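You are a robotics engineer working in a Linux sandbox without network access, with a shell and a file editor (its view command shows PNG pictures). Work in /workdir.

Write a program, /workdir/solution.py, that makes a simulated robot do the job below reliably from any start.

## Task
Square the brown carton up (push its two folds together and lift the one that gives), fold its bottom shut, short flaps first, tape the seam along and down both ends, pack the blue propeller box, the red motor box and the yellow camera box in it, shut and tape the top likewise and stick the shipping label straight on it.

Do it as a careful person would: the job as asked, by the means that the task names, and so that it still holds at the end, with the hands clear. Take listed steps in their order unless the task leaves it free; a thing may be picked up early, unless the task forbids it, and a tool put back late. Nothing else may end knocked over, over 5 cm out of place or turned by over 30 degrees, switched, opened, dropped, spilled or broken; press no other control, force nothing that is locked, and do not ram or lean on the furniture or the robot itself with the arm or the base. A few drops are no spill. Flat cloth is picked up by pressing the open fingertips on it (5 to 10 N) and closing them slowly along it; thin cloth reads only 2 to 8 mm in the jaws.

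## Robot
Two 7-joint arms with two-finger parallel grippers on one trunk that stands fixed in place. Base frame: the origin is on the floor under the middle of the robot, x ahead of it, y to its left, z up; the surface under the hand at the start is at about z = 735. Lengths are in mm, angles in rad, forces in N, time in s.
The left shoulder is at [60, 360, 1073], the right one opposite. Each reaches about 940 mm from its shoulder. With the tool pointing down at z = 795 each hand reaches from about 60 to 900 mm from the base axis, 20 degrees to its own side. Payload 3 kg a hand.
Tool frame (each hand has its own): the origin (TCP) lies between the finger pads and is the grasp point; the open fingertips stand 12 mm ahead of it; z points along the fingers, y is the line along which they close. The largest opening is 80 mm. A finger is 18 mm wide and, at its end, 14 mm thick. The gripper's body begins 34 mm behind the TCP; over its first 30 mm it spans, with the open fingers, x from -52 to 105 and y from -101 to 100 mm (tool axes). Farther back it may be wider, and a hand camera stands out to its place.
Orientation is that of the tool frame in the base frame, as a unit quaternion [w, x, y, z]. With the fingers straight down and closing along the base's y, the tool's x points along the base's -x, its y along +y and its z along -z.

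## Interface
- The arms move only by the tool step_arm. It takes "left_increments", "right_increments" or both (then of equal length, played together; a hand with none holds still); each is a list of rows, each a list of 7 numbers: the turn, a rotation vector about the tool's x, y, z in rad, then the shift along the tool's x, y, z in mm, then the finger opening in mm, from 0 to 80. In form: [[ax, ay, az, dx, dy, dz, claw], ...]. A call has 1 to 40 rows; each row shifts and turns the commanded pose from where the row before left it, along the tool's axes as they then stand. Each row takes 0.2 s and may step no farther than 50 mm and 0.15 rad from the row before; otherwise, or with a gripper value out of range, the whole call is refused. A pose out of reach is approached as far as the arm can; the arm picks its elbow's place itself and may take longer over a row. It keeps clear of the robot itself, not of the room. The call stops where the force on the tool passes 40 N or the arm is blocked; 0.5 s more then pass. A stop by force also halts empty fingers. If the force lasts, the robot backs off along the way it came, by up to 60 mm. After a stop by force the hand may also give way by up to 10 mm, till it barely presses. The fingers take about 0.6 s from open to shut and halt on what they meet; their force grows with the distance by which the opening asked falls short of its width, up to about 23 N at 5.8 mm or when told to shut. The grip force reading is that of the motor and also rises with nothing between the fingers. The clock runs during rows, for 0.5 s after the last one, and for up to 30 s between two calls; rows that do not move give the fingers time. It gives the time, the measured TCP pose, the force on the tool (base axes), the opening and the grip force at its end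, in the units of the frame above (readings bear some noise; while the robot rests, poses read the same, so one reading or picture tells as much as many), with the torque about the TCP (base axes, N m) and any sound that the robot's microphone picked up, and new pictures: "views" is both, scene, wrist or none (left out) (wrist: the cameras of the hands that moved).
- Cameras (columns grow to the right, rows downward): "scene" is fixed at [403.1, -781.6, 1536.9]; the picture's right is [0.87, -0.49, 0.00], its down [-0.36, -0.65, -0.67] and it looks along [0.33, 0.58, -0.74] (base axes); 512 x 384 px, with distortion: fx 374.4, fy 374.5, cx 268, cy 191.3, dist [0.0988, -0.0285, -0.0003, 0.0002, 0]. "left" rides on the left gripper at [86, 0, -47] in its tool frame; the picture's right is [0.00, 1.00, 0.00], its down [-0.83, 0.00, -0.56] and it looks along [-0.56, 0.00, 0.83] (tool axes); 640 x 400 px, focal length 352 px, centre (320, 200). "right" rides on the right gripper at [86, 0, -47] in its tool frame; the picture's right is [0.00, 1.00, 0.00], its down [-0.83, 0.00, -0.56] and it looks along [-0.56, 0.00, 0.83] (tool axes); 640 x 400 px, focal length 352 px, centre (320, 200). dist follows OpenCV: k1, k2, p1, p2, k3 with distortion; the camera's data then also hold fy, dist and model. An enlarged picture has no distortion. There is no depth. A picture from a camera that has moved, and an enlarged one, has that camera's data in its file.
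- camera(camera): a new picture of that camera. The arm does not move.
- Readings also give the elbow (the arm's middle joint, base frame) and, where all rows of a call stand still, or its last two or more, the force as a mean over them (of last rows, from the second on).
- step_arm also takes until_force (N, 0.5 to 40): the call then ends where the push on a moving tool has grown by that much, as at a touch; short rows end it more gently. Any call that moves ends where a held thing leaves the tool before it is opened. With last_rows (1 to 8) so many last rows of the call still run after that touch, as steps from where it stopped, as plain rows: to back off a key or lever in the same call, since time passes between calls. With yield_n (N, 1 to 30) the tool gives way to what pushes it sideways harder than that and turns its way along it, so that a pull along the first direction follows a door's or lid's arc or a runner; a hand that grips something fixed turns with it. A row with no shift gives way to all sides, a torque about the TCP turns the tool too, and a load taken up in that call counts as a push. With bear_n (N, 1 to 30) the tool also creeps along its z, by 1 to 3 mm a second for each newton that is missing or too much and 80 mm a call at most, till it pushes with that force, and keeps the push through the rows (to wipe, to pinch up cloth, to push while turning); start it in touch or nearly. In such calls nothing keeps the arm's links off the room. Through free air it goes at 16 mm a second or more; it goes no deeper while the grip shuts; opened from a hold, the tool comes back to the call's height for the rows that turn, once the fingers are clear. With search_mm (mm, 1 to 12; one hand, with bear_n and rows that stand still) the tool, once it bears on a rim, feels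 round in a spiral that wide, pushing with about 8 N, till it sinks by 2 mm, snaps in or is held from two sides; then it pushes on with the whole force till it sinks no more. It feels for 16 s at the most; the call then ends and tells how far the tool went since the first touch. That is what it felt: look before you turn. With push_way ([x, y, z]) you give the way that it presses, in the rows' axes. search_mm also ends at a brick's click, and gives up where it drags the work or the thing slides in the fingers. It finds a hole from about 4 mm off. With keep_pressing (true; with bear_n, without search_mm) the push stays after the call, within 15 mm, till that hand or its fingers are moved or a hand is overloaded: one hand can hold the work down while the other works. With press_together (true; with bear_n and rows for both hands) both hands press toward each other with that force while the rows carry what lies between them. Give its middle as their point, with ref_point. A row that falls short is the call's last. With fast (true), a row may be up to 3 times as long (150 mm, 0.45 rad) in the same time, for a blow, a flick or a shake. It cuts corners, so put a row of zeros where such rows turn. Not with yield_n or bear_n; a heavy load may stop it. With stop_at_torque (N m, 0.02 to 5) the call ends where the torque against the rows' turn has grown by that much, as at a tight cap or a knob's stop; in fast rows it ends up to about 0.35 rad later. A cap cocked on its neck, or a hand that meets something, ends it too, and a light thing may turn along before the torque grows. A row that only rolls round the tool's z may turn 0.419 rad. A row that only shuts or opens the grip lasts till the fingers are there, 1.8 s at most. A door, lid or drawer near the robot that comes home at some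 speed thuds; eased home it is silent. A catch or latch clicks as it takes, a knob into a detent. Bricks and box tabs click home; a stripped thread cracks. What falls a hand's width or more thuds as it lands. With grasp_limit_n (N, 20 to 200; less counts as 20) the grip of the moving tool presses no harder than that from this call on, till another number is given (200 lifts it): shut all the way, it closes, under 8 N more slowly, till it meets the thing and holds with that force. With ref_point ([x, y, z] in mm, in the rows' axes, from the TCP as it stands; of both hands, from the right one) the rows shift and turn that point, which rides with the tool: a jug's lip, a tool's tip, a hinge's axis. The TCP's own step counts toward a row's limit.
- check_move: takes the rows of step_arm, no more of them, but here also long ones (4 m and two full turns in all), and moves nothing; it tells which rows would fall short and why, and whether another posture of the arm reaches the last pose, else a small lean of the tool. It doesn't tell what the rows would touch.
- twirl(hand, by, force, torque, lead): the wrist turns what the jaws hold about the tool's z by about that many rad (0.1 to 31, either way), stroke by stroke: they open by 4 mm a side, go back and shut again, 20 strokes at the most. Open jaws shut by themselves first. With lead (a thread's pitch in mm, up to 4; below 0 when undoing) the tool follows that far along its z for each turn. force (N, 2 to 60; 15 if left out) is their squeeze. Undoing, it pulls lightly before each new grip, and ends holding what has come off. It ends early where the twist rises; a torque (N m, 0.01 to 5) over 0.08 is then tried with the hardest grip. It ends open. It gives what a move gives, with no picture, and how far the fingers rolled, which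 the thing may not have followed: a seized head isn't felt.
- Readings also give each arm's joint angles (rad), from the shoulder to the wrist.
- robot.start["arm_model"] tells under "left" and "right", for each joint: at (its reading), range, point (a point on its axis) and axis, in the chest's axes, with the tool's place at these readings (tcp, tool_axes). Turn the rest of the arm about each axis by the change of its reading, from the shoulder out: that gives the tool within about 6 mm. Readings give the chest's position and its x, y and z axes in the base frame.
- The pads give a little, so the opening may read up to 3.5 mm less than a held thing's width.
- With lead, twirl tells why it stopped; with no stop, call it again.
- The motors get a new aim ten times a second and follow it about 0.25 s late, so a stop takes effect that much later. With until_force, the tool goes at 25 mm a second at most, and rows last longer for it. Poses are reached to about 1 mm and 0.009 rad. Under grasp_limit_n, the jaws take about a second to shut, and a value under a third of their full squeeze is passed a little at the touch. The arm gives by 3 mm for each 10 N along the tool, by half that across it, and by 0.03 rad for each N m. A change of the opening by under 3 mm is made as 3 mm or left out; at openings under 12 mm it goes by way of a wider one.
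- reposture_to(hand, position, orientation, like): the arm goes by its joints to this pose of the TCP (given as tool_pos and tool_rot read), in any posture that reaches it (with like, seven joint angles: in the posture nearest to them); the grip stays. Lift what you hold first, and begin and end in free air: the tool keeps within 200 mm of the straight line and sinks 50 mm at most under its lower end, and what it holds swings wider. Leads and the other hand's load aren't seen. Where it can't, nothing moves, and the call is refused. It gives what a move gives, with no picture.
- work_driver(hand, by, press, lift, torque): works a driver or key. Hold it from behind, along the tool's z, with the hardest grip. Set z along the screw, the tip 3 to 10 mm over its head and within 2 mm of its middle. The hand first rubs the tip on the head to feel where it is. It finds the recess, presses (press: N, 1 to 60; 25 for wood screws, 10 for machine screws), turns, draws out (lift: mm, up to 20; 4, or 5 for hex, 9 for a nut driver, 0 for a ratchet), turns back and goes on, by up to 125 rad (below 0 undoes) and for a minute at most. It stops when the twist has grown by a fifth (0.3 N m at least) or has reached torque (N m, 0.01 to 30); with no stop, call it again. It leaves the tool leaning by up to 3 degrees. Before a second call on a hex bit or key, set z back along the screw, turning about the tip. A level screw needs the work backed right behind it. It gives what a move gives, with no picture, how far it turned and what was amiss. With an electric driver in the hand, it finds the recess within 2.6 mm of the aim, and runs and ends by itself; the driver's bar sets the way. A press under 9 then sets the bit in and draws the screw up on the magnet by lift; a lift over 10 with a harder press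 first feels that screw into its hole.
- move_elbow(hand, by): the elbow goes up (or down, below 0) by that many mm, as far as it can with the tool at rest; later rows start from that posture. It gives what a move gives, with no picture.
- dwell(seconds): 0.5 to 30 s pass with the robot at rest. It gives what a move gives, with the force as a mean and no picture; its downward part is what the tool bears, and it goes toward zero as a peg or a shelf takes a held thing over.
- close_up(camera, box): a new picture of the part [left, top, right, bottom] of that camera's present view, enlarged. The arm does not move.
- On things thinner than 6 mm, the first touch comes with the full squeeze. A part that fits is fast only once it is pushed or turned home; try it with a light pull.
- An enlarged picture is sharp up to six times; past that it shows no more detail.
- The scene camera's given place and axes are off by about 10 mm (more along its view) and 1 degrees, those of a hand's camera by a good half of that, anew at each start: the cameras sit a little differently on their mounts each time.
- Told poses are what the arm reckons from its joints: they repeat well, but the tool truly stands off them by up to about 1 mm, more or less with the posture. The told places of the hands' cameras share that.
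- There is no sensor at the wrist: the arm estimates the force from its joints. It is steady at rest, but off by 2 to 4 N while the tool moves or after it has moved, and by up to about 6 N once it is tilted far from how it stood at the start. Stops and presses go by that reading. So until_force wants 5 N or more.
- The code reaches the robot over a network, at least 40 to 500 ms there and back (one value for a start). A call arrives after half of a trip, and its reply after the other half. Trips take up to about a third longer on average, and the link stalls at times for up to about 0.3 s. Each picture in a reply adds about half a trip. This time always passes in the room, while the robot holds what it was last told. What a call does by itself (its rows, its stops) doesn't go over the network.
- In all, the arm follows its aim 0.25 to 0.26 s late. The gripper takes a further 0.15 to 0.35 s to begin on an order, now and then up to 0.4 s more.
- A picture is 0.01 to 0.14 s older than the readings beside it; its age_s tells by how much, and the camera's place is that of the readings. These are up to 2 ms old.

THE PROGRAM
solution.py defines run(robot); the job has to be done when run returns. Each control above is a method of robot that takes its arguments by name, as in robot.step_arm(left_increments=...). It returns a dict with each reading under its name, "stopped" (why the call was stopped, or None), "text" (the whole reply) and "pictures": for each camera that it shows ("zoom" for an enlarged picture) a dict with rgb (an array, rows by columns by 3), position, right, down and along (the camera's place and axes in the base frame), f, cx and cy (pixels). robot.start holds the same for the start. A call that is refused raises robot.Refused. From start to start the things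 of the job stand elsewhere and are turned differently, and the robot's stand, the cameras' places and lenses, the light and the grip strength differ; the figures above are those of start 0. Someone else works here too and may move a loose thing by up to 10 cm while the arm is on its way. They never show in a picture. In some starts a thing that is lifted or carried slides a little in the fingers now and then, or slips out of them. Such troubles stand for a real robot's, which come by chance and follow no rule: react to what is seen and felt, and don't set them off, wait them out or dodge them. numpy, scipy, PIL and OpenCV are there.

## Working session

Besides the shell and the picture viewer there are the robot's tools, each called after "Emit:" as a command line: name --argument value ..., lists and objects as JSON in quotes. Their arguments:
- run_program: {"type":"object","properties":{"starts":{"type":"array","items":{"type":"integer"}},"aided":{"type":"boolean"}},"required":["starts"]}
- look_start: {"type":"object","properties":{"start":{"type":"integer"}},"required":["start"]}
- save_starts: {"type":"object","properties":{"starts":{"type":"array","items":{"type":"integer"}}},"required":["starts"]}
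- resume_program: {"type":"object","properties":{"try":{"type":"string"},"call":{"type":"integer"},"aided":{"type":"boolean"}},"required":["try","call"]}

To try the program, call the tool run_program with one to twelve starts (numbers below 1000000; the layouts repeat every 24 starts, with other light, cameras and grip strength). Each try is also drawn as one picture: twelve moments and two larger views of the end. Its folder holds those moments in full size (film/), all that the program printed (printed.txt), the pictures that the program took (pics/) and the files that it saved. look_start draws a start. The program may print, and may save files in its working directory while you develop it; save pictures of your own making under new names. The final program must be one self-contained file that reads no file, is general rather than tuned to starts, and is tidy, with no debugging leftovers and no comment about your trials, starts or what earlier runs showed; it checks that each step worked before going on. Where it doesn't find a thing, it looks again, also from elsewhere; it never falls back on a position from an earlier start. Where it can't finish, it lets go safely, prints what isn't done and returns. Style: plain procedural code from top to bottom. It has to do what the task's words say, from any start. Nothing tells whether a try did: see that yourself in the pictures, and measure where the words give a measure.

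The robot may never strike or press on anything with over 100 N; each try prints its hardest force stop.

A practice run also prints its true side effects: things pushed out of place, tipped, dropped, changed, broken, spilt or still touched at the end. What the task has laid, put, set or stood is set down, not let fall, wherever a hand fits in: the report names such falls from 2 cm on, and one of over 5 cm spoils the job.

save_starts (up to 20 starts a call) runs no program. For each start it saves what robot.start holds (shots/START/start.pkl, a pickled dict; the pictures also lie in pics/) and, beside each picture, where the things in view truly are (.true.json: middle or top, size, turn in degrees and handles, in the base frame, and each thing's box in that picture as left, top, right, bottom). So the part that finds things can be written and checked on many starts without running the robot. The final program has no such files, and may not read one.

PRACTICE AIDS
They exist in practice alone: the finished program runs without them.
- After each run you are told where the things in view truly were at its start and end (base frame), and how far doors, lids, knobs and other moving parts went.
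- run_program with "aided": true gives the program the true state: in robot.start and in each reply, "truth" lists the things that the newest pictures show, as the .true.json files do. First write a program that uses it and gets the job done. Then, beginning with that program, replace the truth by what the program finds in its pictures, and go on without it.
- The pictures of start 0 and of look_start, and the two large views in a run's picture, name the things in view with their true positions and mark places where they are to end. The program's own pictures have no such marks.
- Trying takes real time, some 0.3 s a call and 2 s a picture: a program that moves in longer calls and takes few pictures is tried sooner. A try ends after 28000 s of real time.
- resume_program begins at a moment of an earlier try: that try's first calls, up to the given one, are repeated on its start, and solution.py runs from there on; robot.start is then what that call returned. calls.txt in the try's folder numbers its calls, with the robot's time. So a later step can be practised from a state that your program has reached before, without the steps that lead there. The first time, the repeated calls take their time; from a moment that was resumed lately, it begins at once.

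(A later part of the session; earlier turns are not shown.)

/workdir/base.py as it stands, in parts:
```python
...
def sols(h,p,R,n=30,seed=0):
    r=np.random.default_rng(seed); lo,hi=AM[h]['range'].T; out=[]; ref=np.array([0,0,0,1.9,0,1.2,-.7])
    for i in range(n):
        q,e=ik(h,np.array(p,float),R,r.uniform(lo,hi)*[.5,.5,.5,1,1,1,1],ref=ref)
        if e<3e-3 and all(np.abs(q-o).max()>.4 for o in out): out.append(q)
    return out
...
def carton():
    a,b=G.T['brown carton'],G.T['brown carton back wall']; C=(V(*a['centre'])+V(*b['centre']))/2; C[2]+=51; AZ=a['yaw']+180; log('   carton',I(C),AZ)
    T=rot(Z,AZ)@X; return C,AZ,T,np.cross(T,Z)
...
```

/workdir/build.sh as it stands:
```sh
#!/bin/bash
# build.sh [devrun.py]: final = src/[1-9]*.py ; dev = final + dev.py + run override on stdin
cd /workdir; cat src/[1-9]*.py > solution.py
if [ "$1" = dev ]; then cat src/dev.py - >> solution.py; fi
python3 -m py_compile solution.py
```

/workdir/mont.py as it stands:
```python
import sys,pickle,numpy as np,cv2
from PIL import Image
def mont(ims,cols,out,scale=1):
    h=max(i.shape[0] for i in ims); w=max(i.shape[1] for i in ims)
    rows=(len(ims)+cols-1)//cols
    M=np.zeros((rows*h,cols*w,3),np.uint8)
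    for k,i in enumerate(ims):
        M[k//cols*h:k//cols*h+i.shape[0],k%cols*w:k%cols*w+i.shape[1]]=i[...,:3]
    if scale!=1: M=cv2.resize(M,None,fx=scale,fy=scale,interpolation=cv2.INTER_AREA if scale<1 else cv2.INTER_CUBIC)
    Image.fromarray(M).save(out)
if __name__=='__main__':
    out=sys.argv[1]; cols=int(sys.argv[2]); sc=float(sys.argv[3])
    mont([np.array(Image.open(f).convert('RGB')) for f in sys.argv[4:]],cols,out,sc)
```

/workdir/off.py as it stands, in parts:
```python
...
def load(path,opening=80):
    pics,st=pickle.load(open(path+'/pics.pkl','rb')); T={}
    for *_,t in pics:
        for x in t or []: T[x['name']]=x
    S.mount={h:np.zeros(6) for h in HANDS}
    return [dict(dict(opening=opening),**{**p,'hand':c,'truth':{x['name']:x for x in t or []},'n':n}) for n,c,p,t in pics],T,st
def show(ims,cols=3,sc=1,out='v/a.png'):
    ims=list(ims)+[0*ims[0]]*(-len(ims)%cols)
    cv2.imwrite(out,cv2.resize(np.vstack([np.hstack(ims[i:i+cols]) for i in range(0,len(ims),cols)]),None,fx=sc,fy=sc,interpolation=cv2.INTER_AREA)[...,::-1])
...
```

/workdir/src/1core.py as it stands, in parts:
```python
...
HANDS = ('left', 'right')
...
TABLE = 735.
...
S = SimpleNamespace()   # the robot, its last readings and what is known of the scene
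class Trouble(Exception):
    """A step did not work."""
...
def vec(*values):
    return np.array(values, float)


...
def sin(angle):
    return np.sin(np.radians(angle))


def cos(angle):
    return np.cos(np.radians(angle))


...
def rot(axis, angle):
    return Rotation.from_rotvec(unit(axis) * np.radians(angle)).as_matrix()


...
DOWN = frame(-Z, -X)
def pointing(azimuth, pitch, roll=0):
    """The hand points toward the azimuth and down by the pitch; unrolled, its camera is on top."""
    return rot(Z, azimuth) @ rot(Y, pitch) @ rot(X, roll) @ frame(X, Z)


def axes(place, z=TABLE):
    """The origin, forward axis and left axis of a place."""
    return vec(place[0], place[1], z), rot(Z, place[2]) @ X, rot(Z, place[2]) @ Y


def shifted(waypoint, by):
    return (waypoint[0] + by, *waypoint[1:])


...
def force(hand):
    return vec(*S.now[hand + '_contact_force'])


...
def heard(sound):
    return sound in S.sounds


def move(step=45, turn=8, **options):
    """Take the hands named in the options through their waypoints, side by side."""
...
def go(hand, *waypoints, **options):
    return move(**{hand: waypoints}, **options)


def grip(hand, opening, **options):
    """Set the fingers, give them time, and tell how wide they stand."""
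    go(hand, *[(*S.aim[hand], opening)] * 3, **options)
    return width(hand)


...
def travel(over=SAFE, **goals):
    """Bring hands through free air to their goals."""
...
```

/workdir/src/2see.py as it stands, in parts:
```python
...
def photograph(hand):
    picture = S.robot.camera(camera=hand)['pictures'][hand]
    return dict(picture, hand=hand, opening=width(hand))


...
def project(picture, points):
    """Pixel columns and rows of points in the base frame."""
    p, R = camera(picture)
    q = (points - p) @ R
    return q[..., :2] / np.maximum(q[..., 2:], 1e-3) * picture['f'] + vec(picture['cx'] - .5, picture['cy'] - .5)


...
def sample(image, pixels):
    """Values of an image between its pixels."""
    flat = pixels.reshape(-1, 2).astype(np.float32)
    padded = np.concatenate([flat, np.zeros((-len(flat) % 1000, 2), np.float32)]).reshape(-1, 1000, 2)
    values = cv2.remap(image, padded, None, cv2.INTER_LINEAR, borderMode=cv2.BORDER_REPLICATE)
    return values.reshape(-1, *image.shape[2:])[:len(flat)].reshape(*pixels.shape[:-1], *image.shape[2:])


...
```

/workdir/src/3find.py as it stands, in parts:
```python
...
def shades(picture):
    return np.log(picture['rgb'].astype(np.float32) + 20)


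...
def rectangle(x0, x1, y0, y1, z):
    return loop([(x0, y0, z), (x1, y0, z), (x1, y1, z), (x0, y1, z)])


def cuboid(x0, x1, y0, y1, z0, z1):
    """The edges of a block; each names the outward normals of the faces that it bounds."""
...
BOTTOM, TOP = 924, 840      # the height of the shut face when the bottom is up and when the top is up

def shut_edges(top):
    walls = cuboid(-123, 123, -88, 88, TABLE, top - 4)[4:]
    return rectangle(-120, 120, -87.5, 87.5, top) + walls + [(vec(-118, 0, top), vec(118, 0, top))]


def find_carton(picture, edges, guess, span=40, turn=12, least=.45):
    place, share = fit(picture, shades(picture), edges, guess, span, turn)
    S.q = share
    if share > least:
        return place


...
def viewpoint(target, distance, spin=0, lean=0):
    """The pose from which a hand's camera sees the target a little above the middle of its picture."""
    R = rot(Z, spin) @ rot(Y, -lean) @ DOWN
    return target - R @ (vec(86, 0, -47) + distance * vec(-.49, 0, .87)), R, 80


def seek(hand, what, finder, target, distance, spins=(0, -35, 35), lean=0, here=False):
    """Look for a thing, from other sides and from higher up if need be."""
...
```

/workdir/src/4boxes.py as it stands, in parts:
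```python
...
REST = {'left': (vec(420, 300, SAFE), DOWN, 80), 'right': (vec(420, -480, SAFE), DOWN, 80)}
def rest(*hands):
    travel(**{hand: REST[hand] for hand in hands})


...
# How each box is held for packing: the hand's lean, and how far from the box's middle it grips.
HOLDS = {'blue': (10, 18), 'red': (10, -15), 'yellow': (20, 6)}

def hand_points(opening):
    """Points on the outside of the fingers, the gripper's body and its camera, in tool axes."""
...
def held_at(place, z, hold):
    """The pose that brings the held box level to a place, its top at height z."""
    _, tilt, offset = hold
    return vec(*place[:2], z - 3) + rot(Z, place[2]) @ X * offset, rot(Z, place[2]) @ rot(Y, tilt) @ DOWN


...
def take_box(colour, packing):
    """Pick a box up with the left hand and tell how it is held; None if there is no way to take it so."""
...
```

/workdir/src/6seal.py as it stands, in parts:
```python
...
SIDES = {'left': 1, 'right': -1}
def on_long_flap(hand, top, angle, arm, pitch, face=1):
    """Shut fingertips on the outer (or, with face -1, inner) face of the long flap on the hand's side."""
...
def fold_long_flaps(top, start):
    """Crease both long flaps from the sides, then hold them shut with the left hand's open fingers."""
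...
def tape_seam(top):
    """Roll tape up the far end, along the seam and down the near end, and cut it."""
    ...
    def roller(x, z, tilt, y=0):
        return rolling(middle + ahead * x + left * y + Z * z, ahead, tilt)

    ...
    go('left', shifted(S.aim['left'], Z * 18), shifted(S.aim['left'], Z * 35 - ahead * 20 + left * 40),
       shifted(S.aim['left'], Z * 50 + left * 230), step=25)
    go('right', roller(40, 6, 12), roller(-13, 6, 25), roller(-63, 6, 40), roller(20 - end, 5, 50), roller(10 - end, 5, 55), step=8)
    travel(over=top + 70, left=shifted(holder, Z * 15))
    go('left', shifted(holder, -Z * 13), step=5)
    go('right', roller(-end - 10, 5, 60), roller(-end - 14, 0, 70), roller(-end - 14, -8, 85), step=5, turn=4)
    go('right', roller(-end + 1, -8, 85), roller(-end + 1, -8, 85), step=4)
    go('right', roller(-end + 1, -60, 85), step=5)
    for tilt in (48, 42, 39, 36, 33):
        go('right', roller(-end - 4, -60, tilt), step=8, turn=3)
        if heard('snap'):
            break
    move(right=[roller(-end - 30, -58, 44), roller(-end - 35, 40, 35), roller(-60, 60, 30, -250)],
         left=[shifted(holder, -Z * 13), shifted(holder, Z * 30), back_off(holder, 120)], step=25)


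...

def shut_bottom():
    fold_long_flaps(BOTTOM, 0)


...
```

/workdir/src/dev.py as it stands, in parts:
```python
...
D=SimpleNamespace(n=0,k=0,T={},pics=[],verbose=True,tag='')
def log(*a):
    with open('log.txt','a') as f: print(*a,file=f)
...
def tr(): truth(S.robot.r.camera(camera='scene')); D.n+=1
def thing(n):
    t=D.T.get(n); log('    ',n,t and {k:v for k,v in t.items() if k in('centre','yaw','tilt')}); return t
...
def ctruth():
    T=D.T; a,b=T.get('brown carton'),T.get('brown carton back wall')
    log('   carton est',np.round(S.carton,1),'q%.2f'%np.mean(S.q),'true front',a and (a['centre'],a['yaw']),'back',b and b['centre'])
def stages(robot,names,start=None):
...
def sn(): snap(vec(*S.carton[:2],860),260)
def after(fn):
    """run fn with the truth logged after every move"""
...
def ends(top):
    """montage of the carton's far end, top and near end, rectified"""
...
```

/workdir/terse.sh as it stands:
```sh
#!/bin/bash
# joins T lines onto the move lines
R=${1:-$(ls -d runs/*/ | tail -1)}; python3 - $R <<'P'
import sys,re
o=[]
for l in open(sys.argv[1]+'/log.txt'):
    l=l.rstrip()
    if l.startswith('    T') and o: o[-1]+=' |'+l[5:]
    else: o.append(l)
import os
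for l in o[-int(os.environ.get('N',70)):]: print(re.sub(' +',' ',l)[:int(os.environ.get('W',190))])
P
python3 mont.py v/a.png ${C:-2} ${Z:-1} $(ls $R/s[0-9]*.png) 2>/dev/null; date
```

Emit:
resume_program --try "062_start19" --call 100 --aided true

```text
start 19: the program ran to its end; ended at 421 s after 67 calls; force stops 0; side effects: none; picture: runs/063_start19/film.png
truly, at the start (base frame, mm): brown carton middle [684.0, -137.0, 737.0], turned -121.0 degrees; blue propeller box middle [490.0, 69.0, 750.0], turned 89.0 degrees; brown carton inside top [646.0, -114.0, 823.0], turned -121.0 degrees; red motor box middle [598.0, 295.0, 752.0], turned -165.0 degrees; yellow camera box middle [572.0, 103.0, 752.0], turned -160.0 degrees; shipping label middle [752.0, 120.0, 810.0], turned -97.0 degrees; brown carton back bottom flap middle [515.0, -233.0, 747.0], turned to 0.0 degrees (shut 90.0, open 0.0); brown carton right bottom flap middle [500.0, -265.0, 740.0], turned to -0.0 degrees (shut 90.0, open 0.0); brown carton back wall middle [596.0, -282.0, 747.0], turned to 178.0 degrees (shut 90.0, open 0.0); label feeder middle [778.0, 117.0, 772.0], turned -97.0 degrees; brown carton right wall middle [577.0, -312.0, 740.0], turned to 2.0 degrees (shut 90.0, open 0.0); brown carton front bottom flap middle [604.0, -88.0, 737.0], turned to 0.0 degrees (shut 90.0, open 0.0); brown carton left bottom flap middle [625.0, -60.0, 744.0], turned to 0.0 degrees (shut 90.0, open 0.0); brown carton left wall middle [702.0, -107.0, 744.0], turned to 2.0 degrees (shut 90.0, open 0.0); brown carton back top flap middle [676.0, -331.0, 747.0], turned to 0.0 degrees (shut 90.0, open 0.0); brown carton right top flap middle [654.0, -359.0, 740.0],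 turned to -0.0 degrees (shut 90.0, open 0.0)
truly, at the end (base frame, mm): brown carton middle [624.0, -213.0, 871.0], turned 24.0 degrees; blue propeller box middle [564.0, 403.0, 750.0], turned 180.0 degrees; brown carton inside top [589.0, -133.0, 916.0], turned 24.0 degrees; red motor box middle [598.0, 295.0, 752.0], turned -165.0 degrees; yellow camera box middle [729.0, 266.0, 752.0], turned -180.0 degrees; shipping label middle [752.0, 120.0, 810.0], turned -97.0 degrees; brown carton right bottom flap middle [663.0, -99.0, 918.0], turned to 90.0 degrees (shut 90.0, open 0.0); brown carton front bottom flap middle [606.0, -173.0, 922.0], turned to 90.2 degrees (shut 90.0, open 0.0); brown carton right wall middle [703.0, -83.0, 871.0], turned to 87.7 degrees (shut 90.0, open 0.0); leaflet middle [967.0, -162.0, 868.0], turned -91.0 degrees; brown carton back bottom flap middle [577.0, -91.0, 922.0], turned to 90.3 degrees (shut 90.0, open 0.0); brown carton left bottom flap middle [520.0, -165.0, 918.0], turned to 90.1 degrees (shut 90.0, open 0.0); brown carton back wall middle [560.0, -51.0, 871.0], turned to 92.3 degrees (shut 90.0, open 0.0); brown carton right top flap middle [703.0, -83.0, 782.0], turned to -0.0 degrees (shut 90.0, open 0.0); brown carton front top flap middle [623.0, -213.0, 778.0], turned to 0.3 degrees (shut 90.0, open 0.0); brown carton left wall middle [480.0, -181.0, 871.0], turned to 87.7 degrees (shut 90.0, open 0.0)
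truly, parts that move: brown carton back bottom flap turns from 90 (shut) to 0 (open) degrees: 0 at the start, -2.7 to 90.3 on the way, 90.3 at the end; brown carton right bottom flap turns from 90 (shut) to 0 (open) degrees: -0 at the start, -0 to 169.4 on the way, 90 at the end; brown carton back wall turns from 90 (shut) to 0 (open) degrees: 178 at the start, 89.2 to 178 on the way, 92.3 at the end; brown carton right wall turns from 90 (shut) to 0 (open) degrees: 2 at the start, 2 to 90.8 on the way, 87.7 at the end; brown carton front bottom flap turns from 90 (shut) to 0 (open) degrees: 0 at the start, 0 to 90.3 on the way, 90.2 at the end; brown carton left bottom flap turns from 90 (shut) to 0 (open) degrees: 0 at the start, 0 to 170.8 on the way, 90.1 at the end; brown carton left wall turns from 90 (shut) to 0 (open) degrees: 2 at the start, 2 to 90.8 on the way, 87.7 at the end; brown carton back top flap turns from 90 (shut) to 0 (open) degrees: 0 at the start, -0.4 to 1 on the way, 0.8 at the end
```

```bash
cd /workdir && N=36 C=1 Z=1.5 ./terse.sh
```

```text
#112 r(631,-507,809) e(0,0,0) F(1,-2,2) g60 |
#114 r(631,-507,763) e(0,0,-1) F(1,-2,4) g60 |
#116 r(631,-507,763) e(0,0,-1) F(2,-2,3) g22 M0.12 gf20 |
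#118 r(630,-507,803) e(0,0,-1) F(2,-1,-4) g22 M-0.02 gf20 | gun(-39,18,12) t-18
#120 r(738,-72,1055) e(1,0,-1) F(0,-2,-3) g22 M0.08 gf20 | gun(-38,17,13) t17
#122 r(723,-78,1055) e(1,0,0) F(1,-1,-5) g22 M0.27 gf20 | gun(-39,18,13) t18
#124 r(707,-86,1055) e(2,0,0) F(6,2,-4) g24 M-0.34 gf20 | gun(-38,21,13) t17
#126 r(702,-88,1103) e(2,0,0) F(4,0,-6) g24 M-0.51 gf20 heard: rip, rip | (624,-214,872,24,90) gun(-38,22,13) t16
#128 r(700,-88,1122) e(1,0,7) F(1,-2,8) g22 M0.44 gf20 heard: rip | (624,-214,871,24,90) gun(-41,18,13) t17
#130 r(660,-106,1122) e(1,-1,7) F(2,0,9) g22 M0.11 gf21 heard: rip | (624,-213,871,24,90) gun(-40,18,13) t18
#132 l(432,48,976) e(0,0,-1) F(1,0,1) g30 | (623,-213,871,24,90) gun(-40,17,13)
#134 r(385,-221,1074) e(21,7,13) F(0,-2,-1) g23 M-0.07 gf20 heard: rip, rip, rip, rip
#135 r(365,-229,1063) e(0,-1,2) F(1,-1,-2) g23 M0.02 gf20 heard: rip | gun(-41,19,13) t10
#137 l(559,-63,993) e(-15,14,39) F(1,0,1) g0
#138 l(573,-78,954) e(-1,0,0) F(0,0,1) g0 | gun(-40,18,13)
#140 l(574,-79,938) e(0,-1,12) F(0,2,27) g0 | (624,-214,871,24,90) gun(-40,19,13)
#142 r(298,-257,967) e(0,-1,2) F(1,-2,-3) g22 M0.45 gf20 j4!0.11 | (624,-215,871,24,90) gun(-41,17,13) t2
#144 r(309,-252,967) e(-2,-1,2) F(-8,-5,-2) g24 M0.85 gf20 j4!0.14 heard: rip | gun(-42,12,11) t4
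#146 r(309,-252,916) e(-2,-2,2) F(-5,-5,-4) g24 M0.78 gf20 heard: rip | gun(-42,12,12) t3
#148 r(367,-228,1013) e(0,-1,2) F(0,-2,-6) g24 M0.42 gf20 | (624,-214,871,24,90) t12
#150 r(382,-222,1024) e(0,-1,2) F(0,-1,-6) g24 M0.42 gf20 | gun(-41,12,12)
#152 r(389,-219,1029) e(0,-2,3) F(-2,-1,-5) g24 M0.25 gf20 | gun(-42,12,12) t13
#154 r(397,-216,1032) e(0,-1,2) F(-2,-3,-4) g24 M0.42 gf20 | gun(-42,12,11) t14
#156 r(404,-213,1038) e(-2,-2,4) F(-6,-4,-1) g24 M0.57 gf20 | gun(-42,12,12)
#158 l(532,-13,1030) e(0,0,-1) F(0,-1,1) g0 r(573,-413,1159) e(0,-1,1) F(1,1,-5) g24 M0.30 gf20 heard: snap | (624,-213,871,24,90) gun(-42,14,12) t15 | gun(-41,13,12)
 carton est [ 588.4 -134.3 22.8] q0.79 true front ([624.0, -213.0, 871.0], 24.0) back [560.0, -51.0, 871.0]
== taping call 160 t=401
#161 r(631,-508,785) e(0,-1,1) F(-2,-1,-3) g22 M-0.00 gf20
#162 r(630,-508,766) e(-1,-1,1) F(2,-1,-2) g22 M0.01 gf20
#163 r(630,-507,766) e(0,0,1) F(1,-1,2) g60
#164 r(631,-507,896) e(0,0,1) F(3,-1,0) g60 |
 carton est [ 588.4 -134.3 22.8] q0.79 true front ([624.0, -213.0, 871.0], 24.0) back [560.0, -51.0, 871.0]
== put_gun_back call 165 t=412
FAIL Trouble('a move ended early: out of reach') [('see', 1146), ('ends', 1139), ('travel', 187), ('move', 141)]
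 q [-2.03 0.58 2.44 2.56 -0.31 0.84 -0.91] [ 0.2 1.06 -0.24 0.42 0.32 1.8 -2.26]
 snap s01 |
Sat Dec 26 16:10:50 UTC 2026
```

View /workdir/v/a.png

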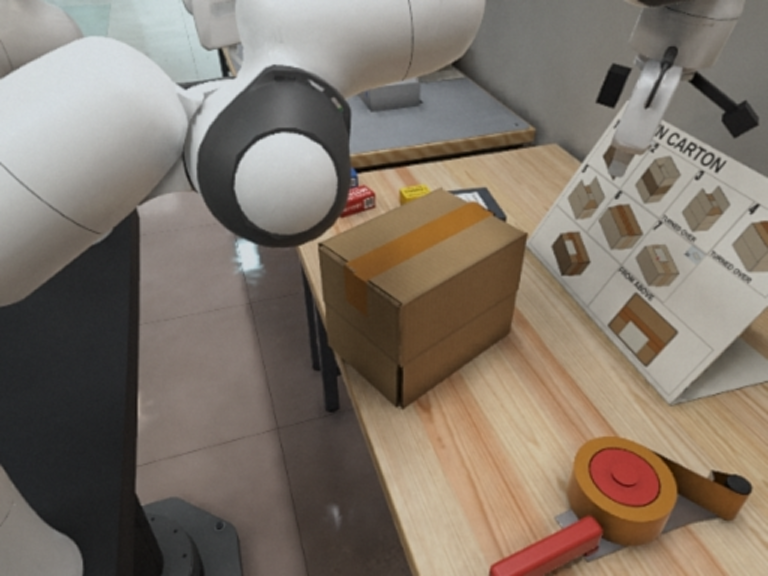

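```bash
cd /workdir
cat > t.py <<'E'
import json,glob,numpy as np
for s in range(24):
    T={}
    for f in glob.glob(f'shots/{s}/pics/*.true.json'):
        for t in json.load(open(f))['things']: T[t['name']]=t
    a,b=T.get('brown carton'),T.get('brown carton back wall')
    if a and b:
        y=np.radians(a['yaw']); d=np.array(b['centre'][:2])-a['centre'][:2]; print(s,round(d@[np.cos(y),np.sin(y)]),end=' | ')
exec(open('off.py').read())
def hand(opening):
    P=[hand_points(opening)]
    P.append(np.array([(x,y,z) for x in np.linspace(80,115,4) for y in(-17,17) for z in np.linspace(-48,-83,4)]))
    P.append(np.array([(-52,y,z) for y in(-12,12) for z in np.linspace(-45,-85,6)]))
    return np.vstack(P)
def room(P,f=33):
    lim=84.75+np.maximum(P[:,2]-839,0)*np.tan(np.radians(f))
    d=(lim-np.abs(P[:,1]))*np.where(P[:,2]>839,cos(f),1)
    return np.where(P[:,2]>912,np.maximum(d,P[:,2]-912),d).min()
print()
for name,top,centre,L in(('blue',768.5+3,0,140),('red',803.5,40,85),('yellow',803.5,-36,60),('red-',803.5,-32,85),('yellow+',803.5,46,60)):
    res=[]
    for tilt in range(0,36,5):
        best=max((room(vec(0,centre+o,top-3)+hand(60)@(rot(Z,90)@rot(Y,-tilt)@DOWN).T),o) for o in range(-int(L/2-15),int(L/2-15)+1,2))
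        best2=max((room(vec(0,centre+o,top-3)+hand(60)@(rot(Z,90)@rot(Y,tilt)@DOWN).T),o) for o in range(-int(L/2-15),int(L/2-15)+1,2))
        res.append('%d:%.0f@%d'%(tilt,*best2))
    print(name,res)
E
python3 t.py
```

```text
0 170 | 1 170 | 2 170 | 3 171 | 4 169 | 5 170 | 6 169 | 7 169 | 8 170 | 9 169 | 10 170 | 11 169 | 13 170 | 14 170 | 15 170 | 16 169 | 17 171 | 18 170 | 19 170 | 20 170 | 21 170 | 22 170 | 23 170 | 
blue ['0:1@31', '5:-0@27', '10:-1@21', '15:-0@13', '20:2@3', '25:4@-7', '30:5@-19', '35:3@-33']
red ['0:4@-9', '5:6@-17', '10:9@-25', '15:8@-27', '20:2@-27', '25:-3@-27', '30:-9@-27', '35:-16@-27']
yellow ['0:-39@15', '5:-30@15', '10:-21@15', '15:-11@15', '20:-1@15', '25:10@15', '30:20@15', '35:21@3']
red- ['0:-26@27', '5:-17@27', '10:-8@27', '15:2@27', '20:13@27', '25:17@21', '30:20@11', '35:21@-1']
yellow+ ['0:4@-15', '5:-1@-15', '10:-5@-15', '15:-10@-15', '20:-13@-15', '25:-19@-15', '30:-26@-15', '35:-33@-15']
```

```bash
cd /workdir && ls runs/035*/ runs/033*/ | head -40; cat runs/035*/log.txt | cut -c1-220 | tail -30; cat runs/033*/log.txt | cut -c1-200 | tail -32
```

```text
runs/033_start8/:
calls.txt
film
film.png
log.txt
pics
printed.txt
s01.png
s02.png
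s03.png
s04.png
s05.png
s06.png
s07.png
s08.png
s09.png
solution.py

runs/035_start8/:
calls.txt
film
film.png
log.txt
pics
printed.txt
s01.png
s02.png
s03.png
s04.png
s05.png
s06.png
s07.png
s08.png
solution.py
     shipping label {'centre': [672.0, -55.0, 941.0], 'size': [76.0, 114.0, 0.0], 'yaw': -104.0, 'tilt': 0, 'foot_top_z': [924.0, 959.0]}
#12 left grip 24.4 0.0 [1.4, -1.8, -1.1] [0.41, 0.24, 0.03]
   snap s03
    T (629,-182,871,-15,90) bbF=90 fbF=90 lbF=90 lW=88 rbF=94
     shipping label {'centre': [666.0, -54.0, 939.0], 'size': [76.0, 114.0, 0.0], 'yaw': -104.0, 'tilt': 6, 'foot_top_z': [924.0, 954.0]}
#15 l (623,-45,951) e (0,0,1) F (4,-1,-1) g24 

   snap s04
    T (629,-182,871,-15,90) bbF=90 fbF=90 lbF=90 lW=88 rbF=94
     shipping label {'centre': [664.0, -53.0, 937.0], 'size': [76.0, 114.0, 0.0], 'yaw': -104.0, 'tilt': 14, 'foot_top_z': [924.0, 951.0]}
#18 l (614,-43,951) e (-1,-1,1) F (2,0,-2) g24 

   snap s05
    T (629,-182,871,-15,90) bbF=90 fbF=90 lbF=90 lW=88 rbF=94
     shipping label {'centre': [662.0, -53.0, 930.0], 'size': [76.0, 114.0, 0.0], 'yaw': -104.0, 'tilt': 1, 'foot_top_z': [924.0, 936.0]}
#21 l (604,-41,951) e (0,-1,1) F (2,-2,-2) g24 

   snap s06
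    T (629,-182,871,-15,90) bbF=90 fbF=90 lbF=90 lW=88 rbF=94
     shipping label {'centre': [661.0, -53.0, 924.0], 'size': [76.0, 114.0, 0.0], 'yaw': -104.0, 'tilt': 0, 'foot_top_z': [924.0, 924.0]}
#24 l (589,-37,951) e (0,0,0) F (2,-1,-1) g24 

   snap s07
    T (629,-182,871,-15,90) bbF=90 fbF=90 lbF=90 lW=88 rbF=94
     shipping label {'centre': [661.0, -53.0, 924.0], 'size': [76.0, 114.0, 0.0], 'yaw': -104.0, 'tilt': 0, 'foot_top_z': [924.0, 924.0]}
#27 l (570,-32,1034) e (0,-1,0) F (0,0,-4) g24 
   snap s08
    T (629,-182,871,-15,90) bbF=90 fbF=90 lbF=90 lW=88 rbF=94
     shipping label {'centre': [661.0, -53.0, 924.0], 'size': [76.0, 114.0, 0.0], 'yaw': -104.0, 'tilt': 0, 'foot_top_z': [924.0, 924.0]}

   snap s03
    T  bbF=90 fbF=90
#10 left grip 0.8 44.1 [3.1, -1.4, 27.8] [0.46, -0.86, -0.02]
   snap s04
    T  bbF=90 fbF=90

#13 l (756,185,818) e (6,-2,10) F (17,-6,12) g1 

   snap s05
    T  bbF=90 fbF=90
     shipping label {'centre': [809.0, 185.0, 822.0], 'size': [76.0, 114.0, 0.0], 'yaw': -90.0, 'tilt': 0, 'foot_top_z': [810.0, 833.0]}
#16 l (752,185,830) e (-1,-2,0) F (3,-3,-2) g0 

   snap s06
    T  bbF=90 fbF=90
     shipping label {'centre': [797.0, 185.0, 823.0], 'size': [76.0, 114.0, 0.0], 'yaw': -90.0, 'tilt': 1, 'foot_top_z': [810.0, 836.0]}
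#19 l (744,185,850) e (-2,-2,0) F (2,-3,-1) g0 

   snap s07
    T  bbF=90 fbF=90
     shipping label {'centre': [787.0, 185.0, 833.0], 'size': [76.0, 114.0, 0.0], 'yaw': -90.0, 'tilt': 23, 'foot_top_z': [810.0, 855.0]}
#22 l (732,185,882) e (-1,-1,0) F (2,-2,-2) g0 

   snap s08
    T  bbF=90 fbF=90
     shipping label {'centre': [766.0, 186.0, 849.0], 'size': [76.0, 114.0, 0.0], 'yaw': -90.0, 'tilt': 45, 'foot_top_z': [810.0, 888.0]}
#25 l (720,185,914) e (-2,-2,0) F (2,0,-3) g0 

   snap s09
    T  bbF=90 fbF=90 lW=88
     shipping label {'centre': [750.0, 185.0, 877.0], 'size': [76.0, 114.0, 0.0], 'yaw': -90.0, 'tilt': 51, 'foot_top_z': [835.0, 920.0]}
     label feeder {'centre': [831.0, 185.0, 772.0], 'size': [120.0, 118.0, 75.0], 'yaw': -90.0, 'tilt': 0, 'foot_top_z': [735.0, 810.0]}
```

```bash
cd /workdir && for r in 033 034 035; do echo "#### $r"; sed -n '/^def run/,$p' runs/${r}_start8/solution.py | cut -c1-240; done; grep -n "def hand" -A4 base.py; head -12 runs/033_start8/log.txt | cut -c1-160; python3 mont.py v/a.png 3 .6 runs/033_start8/s0[3579].png runs/035_start8/s0[24].png
```

```text
#### 033
def run(robot):
    init(robot); G.claw={'left':30,'right':0}
    Lb=V(805,185,810); snap(Lb,70)
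    R=hand(0,40,-90); P=V(759,185,810)
    d=R[:,2]
    move(left=[(V(450,230,1020),pose('left')[1])]); post('left',V(600,190,1020),R,[.6,.5,0,2,-1.5,2.4,.5])
    move(left=[(P-d*100,R),(P-X*45,R)]); snap(cam='left'); move(left=[(P,R)],step=8); snap(Lb,70); grip('left',0,3); snap(Lb,70); log(heard())
    for k in(10,25,50,90,130):
        move(left=[(P+V(-.3*k,0,k*.8),R)],step=6); log(heard()); snap(Lb+V(-20,0,k*.4),90); thing('shipping label')
    thing('label feeder')
#### 034
def run(robot):
    init(robot); G.claw={'left':0,'right':0}
    D=rot(Z,-14)@X; L=np.cross(Z,D); O=V(656,-100,923.75)+L*45
    def W(a,h,p): return (O+D*a+Z*h,hand(-14,p,-90))
    p,R=pose('left'); move(left=[(p+V(-30,0,130),R),W(-11,130,40)]); log(G.s['left_joint angles']); snap(O,90); thing('shipping label')
    for w in((-11,90,40),(-13,75,42),(-22,55,48),(-32,35,58),(-38,21,65)):
        move(left=[W(*w)],step=6); log(heard()); snap(O,90); thing('shipping label')
    grip('left',24,3); snap(O,90); thing('shipping label')
    move(left=[W(-52,30,65)],step=5); snap(O,90); move(left=[W(-85,50,65),W(-100,110,65)],step=8); snap(O,90); thing('shipping label'); log(heard())
#### 035
def run(robot):
    init(robot); G.claw={'left':0,'right':0}
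    D=rot(Z,-14)@X; L=np.cross(Z,D); O=V(656,-100,923.75)+L*45
    def W(a,h,p): return (O+D*a+Z*h,hand(-14,p,-90))
    u=rot(Z,5)@X; R0=frame(-Z,-u); p0=V(680.6,-508.4,764)
    move(right=[(V(500,-480,1100),pose('right')[1]),(p0+Z*200,R0),(p0+Z*20,R0)]); go('right',p0+Z*1,step=8); grip('right',50,3); go('right',p0+Z*200); snap(p0,200); thing('red tape gun')
    w=touch(O-L*110+D*60,Z,hand(70,45),0)
    move(right=[up(w,Z*60-L*80),up(w,Z*20)]); move(right=[up(w,-Z*7)],step=6)
    move(left=[W(-38,27,65)],step=6); snap(O,90); thing('shipping label')
    grip('left',24,3); snap(O,90); thing('shipping label')
    for w in((-45,27,65),(-55,27,65),(-65,27,65),(-80,27,65)):
        move(left=[W(*w)],step=5); log(heard()); snap(O,90); thing('shipping label')
    move(left=[W(-100,110,65)],step=8); snap(O,90); thing('shipping label'); log(heard())
99:def hand(az,pitch,roll=0):
100-    d=rot(Z,az)@rot(Y,pitch)@X
101-    return rot(d,roll)@frame(d,rot(Z,az)@rot(Y,pitch)@Z)
102-def tip(P,R,*c): return (np.array(P,float)-12*R[:,2],R,*c)
103-def sync():
   snap s01
    T (631,-183,871,-15,90) bbF=90 fbF=90 lbF=91 lW=88
#3 l (450,230,1020) e (0,0,-1) F (-2,-4,-3) g30 
   like [ 0.32 -0.   -0.1   2.34 -1.88  0.18  0.46] 0.0
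#4 left repost [-0.325, 0.0, 0.546, 2.335, -1.883, 0.183, 0.461] None
#5 l (714,185,810) e (-1,-2,0) F (1,-2,0) g30 
   snap s02
    T  bbF=90 fbF=90 lbF=91 lW=88
#7 l (759,185,810) e (-2,-2,0) F (0,0,-1) g30 
   snap s03
    T  bbF=90 fbF=90
#10 left grip 0.8 44.1 [3.1, -1.4, 27.8] [0.46, -0.86, -0.02]
```

View /workdir/v/a.png

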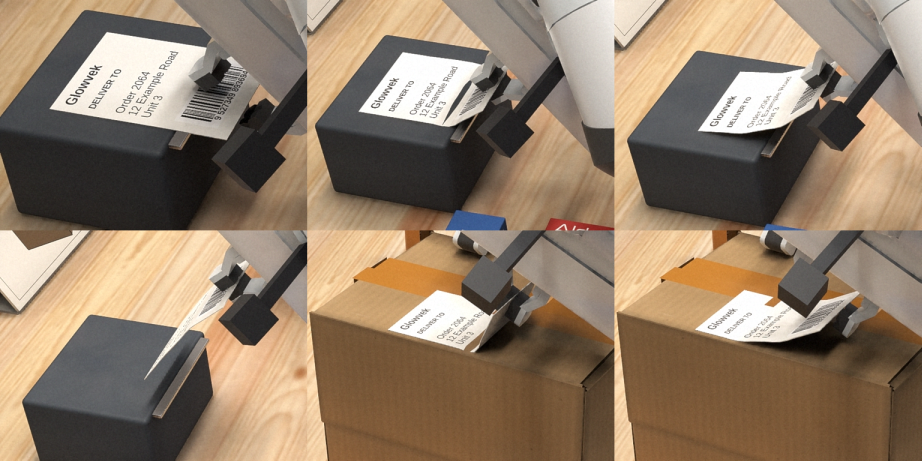

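```bash
cd /workdir && python3 - <<'E'
s=open('src/6seal.py').read()
s=s.replace("""    for tilt in (48, 42, 39, 36, 33):
        go('right', roller(-end - 4, -60, tilt), step=8, turn=3)
        if heard('snap'):
            break
""","""    go('right', roller(-end - 4, -60, 60), roller(-end - 4, -60, 38), step=10, turn=4)
""")
s=s[:s.index('def shut_bottom():')]
s+='''def tape_contrast(picture, middle, along, across, stretch):
    """How much more orange the middle of a face is than its sides, where it is least so along the stretch."""
    red, _, blue = cv2.split(cv2.GaussianBlur(shades(picture), (0, 0), 1.5))
    points = middle + np.linspace(*stretch, 12)[:, None, None] * along + vec(-50, -12, 0, 12, 50)[:, None] * across
    orange = sample(red - blue, project(picture, points))
    return (orange[:, 1:4].min(1) - np.median(orange[:, ::4])).min()


def is_taped(top):
    """Look at the seam and at both ends."""
    middle, ahead, left = axes(S.carton, top)
    travel(over=top + 130, left=REST['left'], right=viewpoint(middle - ahead * 70, 330, S.carton[2], -8))
    look_at_carton(shut_edges(top), top - 20, here=True)
    middle, ahead, left = axes(S.carton, top)
    near = photograph('right')
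    R = rot(Z, S.carton[2] + 180) @ rot(Y, 18) @ DOWN
    travel(over=top + 110, right=(middle + ahead * 225 + Z * 130 - R @ vec(86, 0, -47), R, 80))
    far = photograph('right')
    S.q = [tape_contrast(near, middle, ahead, left, (-108, 108)), tape_contrast(near, middle - ahead * 123, -Z, left, (14, 34)),
           tape_contrast(far, middle + ahead * 123, -Z, left, (14, 34))]
    return min(S.q) > .12


def shut_bottom():
    fold_long_flaps(BOTTOM, 0)


def tape_bottom():
    tape_seam(BOTTOM)
'''
open('src/6seal.py','w').write(s)

s=open('src/3find.py').read()
s=s.replace('''def shut_edges(top):
    walls = cuboid(-123, 123, -88, 88, TABLE, top - 4)[4:]
    return rectangle(-120, 120, -87.5, 87.5, top) + walls + [(vec(-118, 0, top), vec(118, 0, top))]
''','''def racked(edges, sign):
    """The short flaps lock the carton 2.3 degrees short of square; turning it over mirrors the slant."""
    return [(*(end + X * end[1] * .04 * sign for end in edge[:2]), *edge[2:]) for edge in edges]


def shut_edges(top):
    walls = cuboid(-123, 123, -88, 88, TABLE, top - 4)[4:]
    edges = rectangle(-120, 120, -87.5, 87.5, top) + walls + [(vec(-118, 0, top), vec(118, 0, top))]
    return racked(edges, 1 if top == BOTTOM else -1)
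''')
open('src/3find.py','w').write(s)

s=open('src/4boxes.py').read()
s=s.replace("HOLDS = {'blue': (10, 18), 'red': (10, -15), 'yellow': (20, 6)}","HOLDS = {'blue': (25, -7), 'red': (10, -20), 'yellow': (28, 10)}")
open('src/4boxes.py','w').write(s)

s=open('src/5carton.py').read()
s+='''

def look_at_carton(edges, z, here=False):
    guess = S.carton
    S.carton = seek('right', 'the carton', lambda p: find_carton(p, edges, guess, 110, 25), vec(*guess[:2], z), 400,
                    (guess[2] + 90, guess[2] + 60, guess[2]), 15, here)
'''
open('src/5carton.py','w').write(s)
E
cat > src/7pack.py <<'E'


# ---------------------------------------------------------------- turning over and packing

def turn_over():
    """Take the carton between both hands by its long walls and turn it end over end."""
    def holding(turn, place, z, clearance):
        middle, _, left = axes(place, z)
        ways = {}
        for hand, side in SIDES.items():
            R = rot(left, turn - 180) @ pointing(place[2] - 90 * side, np.interp(turn, (0, 180), (-30, 20)))
            ways[hand] = middle + left * side * (88.3 + clearance + 9 * abs(left @ R @ X)) - R @ Z * 12, R, 80
        return ways

    def through(*stops, **options):
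        move(**{hand: [holding(*stop)[hand] for stop in stops] for hand in HANDS}, **options)

    start, goal = S.carton, S.standing
    travel(over=1020, **holding(180, start, 1020, 45))
    through(*[(turn, start, 1020, 45) for turn in range(150, -1, -30)], (0, start, 861, 30), (0, start, 861, 10))
    through((0, start, 861, -6), step=4)
    if (force('left') - force('right')) @ axes(start)[2] < 10:
        raise Trouble('the carton is not between the hands')
    through((0, start, 920, -6), step=15)
    through(*[(turn, start + (goal - start) * turn / 180, 920, -6) for turn in range(15, 181, 15)], turn=6)
    through((180, goal, 812, -6), step=18)
    through((180, goal, 797, -6), (180, goal, 797, 8), step=4)
    through((180, goal, 815, 40), (180, goal, 960, 60))
    S.carton, S.clear = goal.copy(), 985


def spread_long_flaps():
    """Bend the long top flaps outward, so that a hand fits in between them."""
    def arcs(*angles):
        return {hand: [on_long_flap(hand, TOP, angle, 68, 45, -1) for angle in angles] for hand in HANDS}

    travel(over=960, **{hand: shifted(path[0], Z * 50) for hand, path in arcs(24).items()})
    move(**arcs(24, 12, 0, -15, -30, -45, -60, -70), step=10)
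    move(**{hand: path + [shifted(path[-1], Z * 70)] for hand, path in arcs(-50, -30, -15).items()}, step=15)


# Where each box goes, across the carton from its middle, and the height of what it stands on.
PACKING = {'blue': (0, 742.5), 'red': (40, None), 'yellow': (-36, None)}


def pack(colour):
    hold = take_box(colour, True)
    if hold is None:
        raise Trouble(f'the {colour} box is out of reach')
    middle, _, left = axes(S.carton)
    offset, floor = PACKING[colour]
    floor = floor or S.stack
    top = floor + S.boxes[colour][1][2]
    goal = held_at(vec(*(middle + left * offset)[:2], S.carton[2] + 90), top, hold)
    travel(over=S.clear, left=shifted(goal, Z * 150))
    go('left', shifted(goal, Z * 15), step=15)
    go('left', shifted(goal, -Z * 4), step=4, until_force=8)
    grip('left', S.boxes[colour][1][1] + 12)
    go('left', shifted(S.aim['left'], Z * 30), step=10)
    go('left', shifted(goal, Z * 190), step=25)
    if colour == 'blue':
        S.stack = top
    del S.boxes[colour]


def crease_top_short_flaps():
    """Fold both short flaps in, and pinch them against the end walls so that they spring back to a right angle."""
    middle, ahead, left = axes(S.carton, 835)

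    def hands(*stops):
        """Each stop is how far out the hands stand, the height of the fingertips and their opening."""
        return {hand: [(middle - ahead * side * out + left * side * 30 + Z * (z + 12),
                        pointing(S.carton[2] - 90 * side, 82), opening) for out, z, opening in stops]
                for hand, side in SIDES.items()}

    arc = [(175.5 - arm * sin(angle), arm * cos(angle) + 3 * sin(angle), 80)
           for angle, arm in zip(np.linspace(0, 90, 7), np.linspace(62, 50, 7))]
    travel(over=960, **{hand: path[0] for hand, path in hands((195, 110, 80)).items()})
    move(**hands((195, 62, 80)), step=20)
    move(**hands(*arc, (125.5, -34, 80)), step=8)
    move(**hands(*[(out, -34, opening) for out, opening in ((122, 60), (119, 40), (117, 26), (116.5, 14)) for _ in range(3)]))
    move(**hands((117, -34, 40), (120, -34, 70), (122, -34, 70), (125, 10, 70), (140, 50, 70), (150, 110, 70)), step=15)
E
./build.sh dev <<'E'
def see(): log(is_taped(BOTTOM),S.q); ctruth()
def flip(): after(turn_over); sn()
def look(): travel(left=REST['left'],right=viewpoint(vec(*S.carton[:2],840),400,S.carton[2]+90,15)); photograph('right'); travel(right=viewpoint(vec(*S.carton[:2],840),400,S.carton[2]+30,15)); photograph('right');rest('right')
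def spread(): after(spread_long_flaps); sn()
def packs():
    for c in ('blue','red','yellow'):
        n=[k for k in D.T if k.startswith(c) and 'box' in k][0]
        pack(c); tr(); log(S.carton); look(); thing(n)
def tops(): after(crease_top_short_flaps); sn()
def run(robot): stages(robot,[see,'flip',look,'spread',look,'packs','tops',look],'/workdir/runs/063_start19/mark_put_gun_back.pkl')
E
```

```text
(no output)
```

Emit:
resume_program --try "063_start19" --call 165 --aided true

```text
start 19: the program ran to its end; ended at 450 s after 12 calls; force stops 0; side effects: none; picture: runs/064_start19/film.png
truly, at the start (base frame, mm): brown carton middle [684.0, -137.0, 737.0], turned -121.0 degrees; blue propeller box middle [490.0, 69.0, 750.0], turned 89.0 degrees; brown carton inside top [646.0, -114.0, 823.0], turned -121.0 degrees; red motor box middle [598.0, 295.0, 752.0], turned -165.0 degrees; yellow camera box middle [572.0, 103.0, 752.0], turned -160.0 degrees; shipping label middle [752.0, 120.0, 810.0], turned -97.0 degrees; brown carton back bottom flap middle [515.0, -233.0, 747.0], turned to 0.0 degrees (shut 90.0, open 0.0); brown carton right bottom flap middle [500.0, -265.0, 740.0], turned to -0.0 degrees (shut 90.0, open 0.0); brown carton back wall middle [596.0, -282.0, 747.0], turned to 178.0 degrees (shut 90.0, open 0.0); label feeder middle [778.0, 117.0, 772.0], turned -97.0 degrees; brown carton right wall middle [577.0, -312.0, 740.0], turned to 2.0 degrees (shut 90.0, open 0.0); brown carton front bottom flap middle [604.0, -88.0, 737.0], turned to 0.0 degrees (shut 90.0, open 0.0); brown carton left bottom flap middle [625.0, -60.0, 744.0], turned to 0.0 degrees (shut 90.0, open 0.0); brown carton left wall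 middle [702.0, -107.0, 744.0], turned to 2.0 degrees (shut 90.0, open 0.0); brown carton back top flap middle [676.0, -331.0, 747.0], turned to 0.0 degrees (shut 90.0, open 0.0); brown carton right top flap middle [654.0, -359.0, 740.0], turned to -0.0 degrees (shut 90.0, open 0.0)
truly, at the end (base frame, mm): brown carton middle [624.0, -213.0, 871.0], turned 24.0 degrees; blue propeller box middle [564.0, 403.0, 750.0], turned 180.0 degrees; brown carton inside top [589.0, -133.0, 916.0], turned 24.0 degrees; red motor box middle [598.0, 295.0, 752.0], turned -165.0 degrees; yellow camera box middle [729.0, 266.0, 752.0], turned -180.0 degrees; shipping label middle [752.0, 120.0, 810.0], turned -97.0 degrees; brown carton front bottom flap middle [606.0, -173.0, 922.0], turned to 90.2 degrees (shut 90.0, open 0.0); brown carton back bottom flap middle [577.0, -91.0, 922.0], turned to 90.3 degrees (shut 90.0, open 0.0); brown carton back wall middle [560.0, -51.0, 871.0], turned to 92.3 degrees (shut 90.0, open 0.0); brown carton left bottom flap middle [520.0, -165.0, 918.0], turned to 90.1 degrees (shut 90.0, open 0.0); brown carton right bottom flap middle [663.0, -99.0, 918.0], turned to 90.0 degrees (shut 90.0, open 0.0); brown carton right wall middle [703.0, -83.0, 871.0], turned to 87.7 degrees (shut 90.0, open 0.0); brown carton left wall middle [480.0, -181.0, 871.0], turned to 87.7 degrees (shut 90.0, open 0.0); brown carton front top flap middle [623.0, -213.0, 778.0], turned to 0.3 degrees (shut 90.0, open 0.0); brown carton left top flap middle [480.0, -181.0, 782.0], turned to 0.0 degrees (shut 90.0, open 0.0); red tape gun middle [671.0, -485.0, 764.0], turned 7.0 degrees
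truly, parts that move: brown carton back bottom flap turns from 90 (shut) to 0 (open) degrees: 0 at the start, 0 to 90.3 on the way, 90.3 at the end; brown carton right bottom flap turns from 90 (shut) to 0 (open) degrees: -0 at the start, -0 to 90 on the way, 90 at the end; brown carton back wall turns from 90 (shut) to 0 (open) degrees: 178 at the start, 92.3 to 178 on the way, 92.3 at the end; brown carton right wall turns from 90 (shut) to 0 (open) degrees: 2 at the start, 2 to 87.7 on the way, 87.7 at the end; brown carton front bottom flap turns from 90 (shut) to 0 (open) degrees: 0 at the start, 0 to 90.3 on the way, 90.2 at the end; brown carton left bottom flap turns from 90 (shut) to 0 (open) degrees: 0 at the start, 0 to 90.1 on the way, 90.1 at the end; brown carton left wall turns from 90 (shut) to 0 (open) degrees: 2 at the start, 2 to 87.7 on the way, 87.7 at the end; brown carton back top flap turns from 90 (shut) to 0 (open) degrees: 0 at the start, 0 to 0.8 on the way, 0.8 at the end
```

```bash
cd /workdir && N=90 C=3 Z=.8 ./terse.sh
```

```text
#166 l(437,253,1084) e(17,-47,-6) F(1,-1,0) g80 r(486,-179,1175) e(1,-2,2) F(1,-1,1) g80
#167 l(420,300,1089) e(0,0,-1) F(2,1,1) g80 r(486,-179,1175) e(0,-1,2) F(0,-1,2) g80
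#168 r(485,-177,1172) e(0,0,0) F(1,0,2) g80
#171 r(736,-69,983) e(-1,1,0) F(0,-2,3) g80
False [np.float32(-0.07198024), np.float32(0.018099785), np.float32(0.28298074)]
 carton est [ 592.3 -133. 23.5] q0.08 true front ([624.0, -213.0, 871.0], 24.0) back [560.0, -51.0, 871.0]
#173 l(520,37,1030) e(-13,34,6) F(1,2,2) g80 r(667,-231,1023) e(16,38,-1) F(0,0,0) g80
#174 l(533,3,1023) e(0,1,-1) F(1,2,1) g80 r(651,-267,1024) e(0,1,0) F(0,-1,1) g80 | (624,-213,871,24,90) bbF=90 fbF=90 lbF=90 lW=88 rbF=90
#176 l(534,2,1022) e(-13,31,154) F(1,0,0) g80 j2!-0.00 r(650,-267,1020) e(13,-30,153) F(1,-2,0) g80
FAIL Trouble('a move ended early: out of reach') [('flip', 1260), ('after', 1245), ('turn_over', 1075), ('through', 1071), ('g', 1243), ('move', 141)]
 q [-0.94 1.73 1.46 2.18 -2.85 0.17 -2.96] [ 0.05 0.72 -0.33 1.55 1.32 2.11 -0.29]
 snap s01 |
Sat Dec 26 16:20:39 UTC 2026
```

```bash
cd /workdir && cat > t.py <<'E'
exec(open('off.py').read()); import kin
P,T,st=load('runs/064_start19'); show([p['rgb'] for p in P if p['hand']!='scene'][:3],3,.7)
def holding(hand,turn,place,z):
    side=SIDES[hand]; middle,_,left=axes(place,z)
    R = rot(left, turn - 180) @ pointing(place[2] - 90 * side, np.interp(turn, (0, 180), (-30, 20)))
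    return middle + left * side * 90 - R @ Z * 12, R
for place in (vec(592,-133,24),vec(670,-160,8),vec(628,-210,12)):
  for h in HANDS:
    for q0 in kin.sols(h,*holding(h,0,place,861),n=14):
        q=q0; m=[]; 
        for t,z in [(0,861)]+[(t,920) for t in range(0,181,15)]+[(180,797)]:
            q,e=kin.ik(h,*holding(h,t,place,z),q,it=25,marg=.1); m.append(e)
        if max(m)<5e-3: print(place,h,q0,'->',q)
E
python3 t.py
```

```text
[ 592. -133.   24.] left [ 0.67  0.47 -0.04  2.11  2.28  0.61 -2.64] -> [0.24 0.69 0.33 2.08 2.38 0.78 0.12]
[ 592. -133.   24.] right [-0.45  0.76  0.5   1.75  0.62  1.27 -2.34] -> [-0.16  0.93  0.12  1.57  0.9   1.51  0.6 ]
[ 670. -160.    8.] left [-0.44  1.3   1.12  1.85 -0.11  0.11 -1.35] -> [-0.3   1.27  1.    1.68  1.06  0.3   0.7 ]
[ 670. -160.    8.] left [-0.04  0.85  0.69  1.73  1.27  0.42 -2.25] -> [-0.08  1.05  0.69  1.64  1.45  0.55  0.57]
[ 670. -160.    8.] right [ 2.04 -1.55 -1.81  1.74 -0.5   1.02 -1.53] -> [ 2.35 -1.19 -2.3   1.62  0.41  1.06  0.96]
[ 670. -160.    8.] right [-0.49  0.78  0.48  1.72  0.76  1.14 -2.28] -> [-0.28  0.94  0.19  1.57  1.02  1.35  0.67]
[ 628. -210.   12.] left [ 0.4   0.7   0.28  1.77  1.79  0.52 -2.41] -> [0.1  0.96 0.59 1.7  1.86 0.54 0.36]
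[ 628. -210.   12.] right [ 1.91 -1.53 -1.81  1.8  -0.49  1.14 -1.61] -> [ 2.28 -1.13 -2.35  1.67  0.38  1.18  0.89]
[ 628. -210.   12.] right [-0.54  0.72  0.42  1.78  0.72  1.25 -2.37] -> [-0.29  0.9   0.09  1.62  0.97  1.48  0.59]
```

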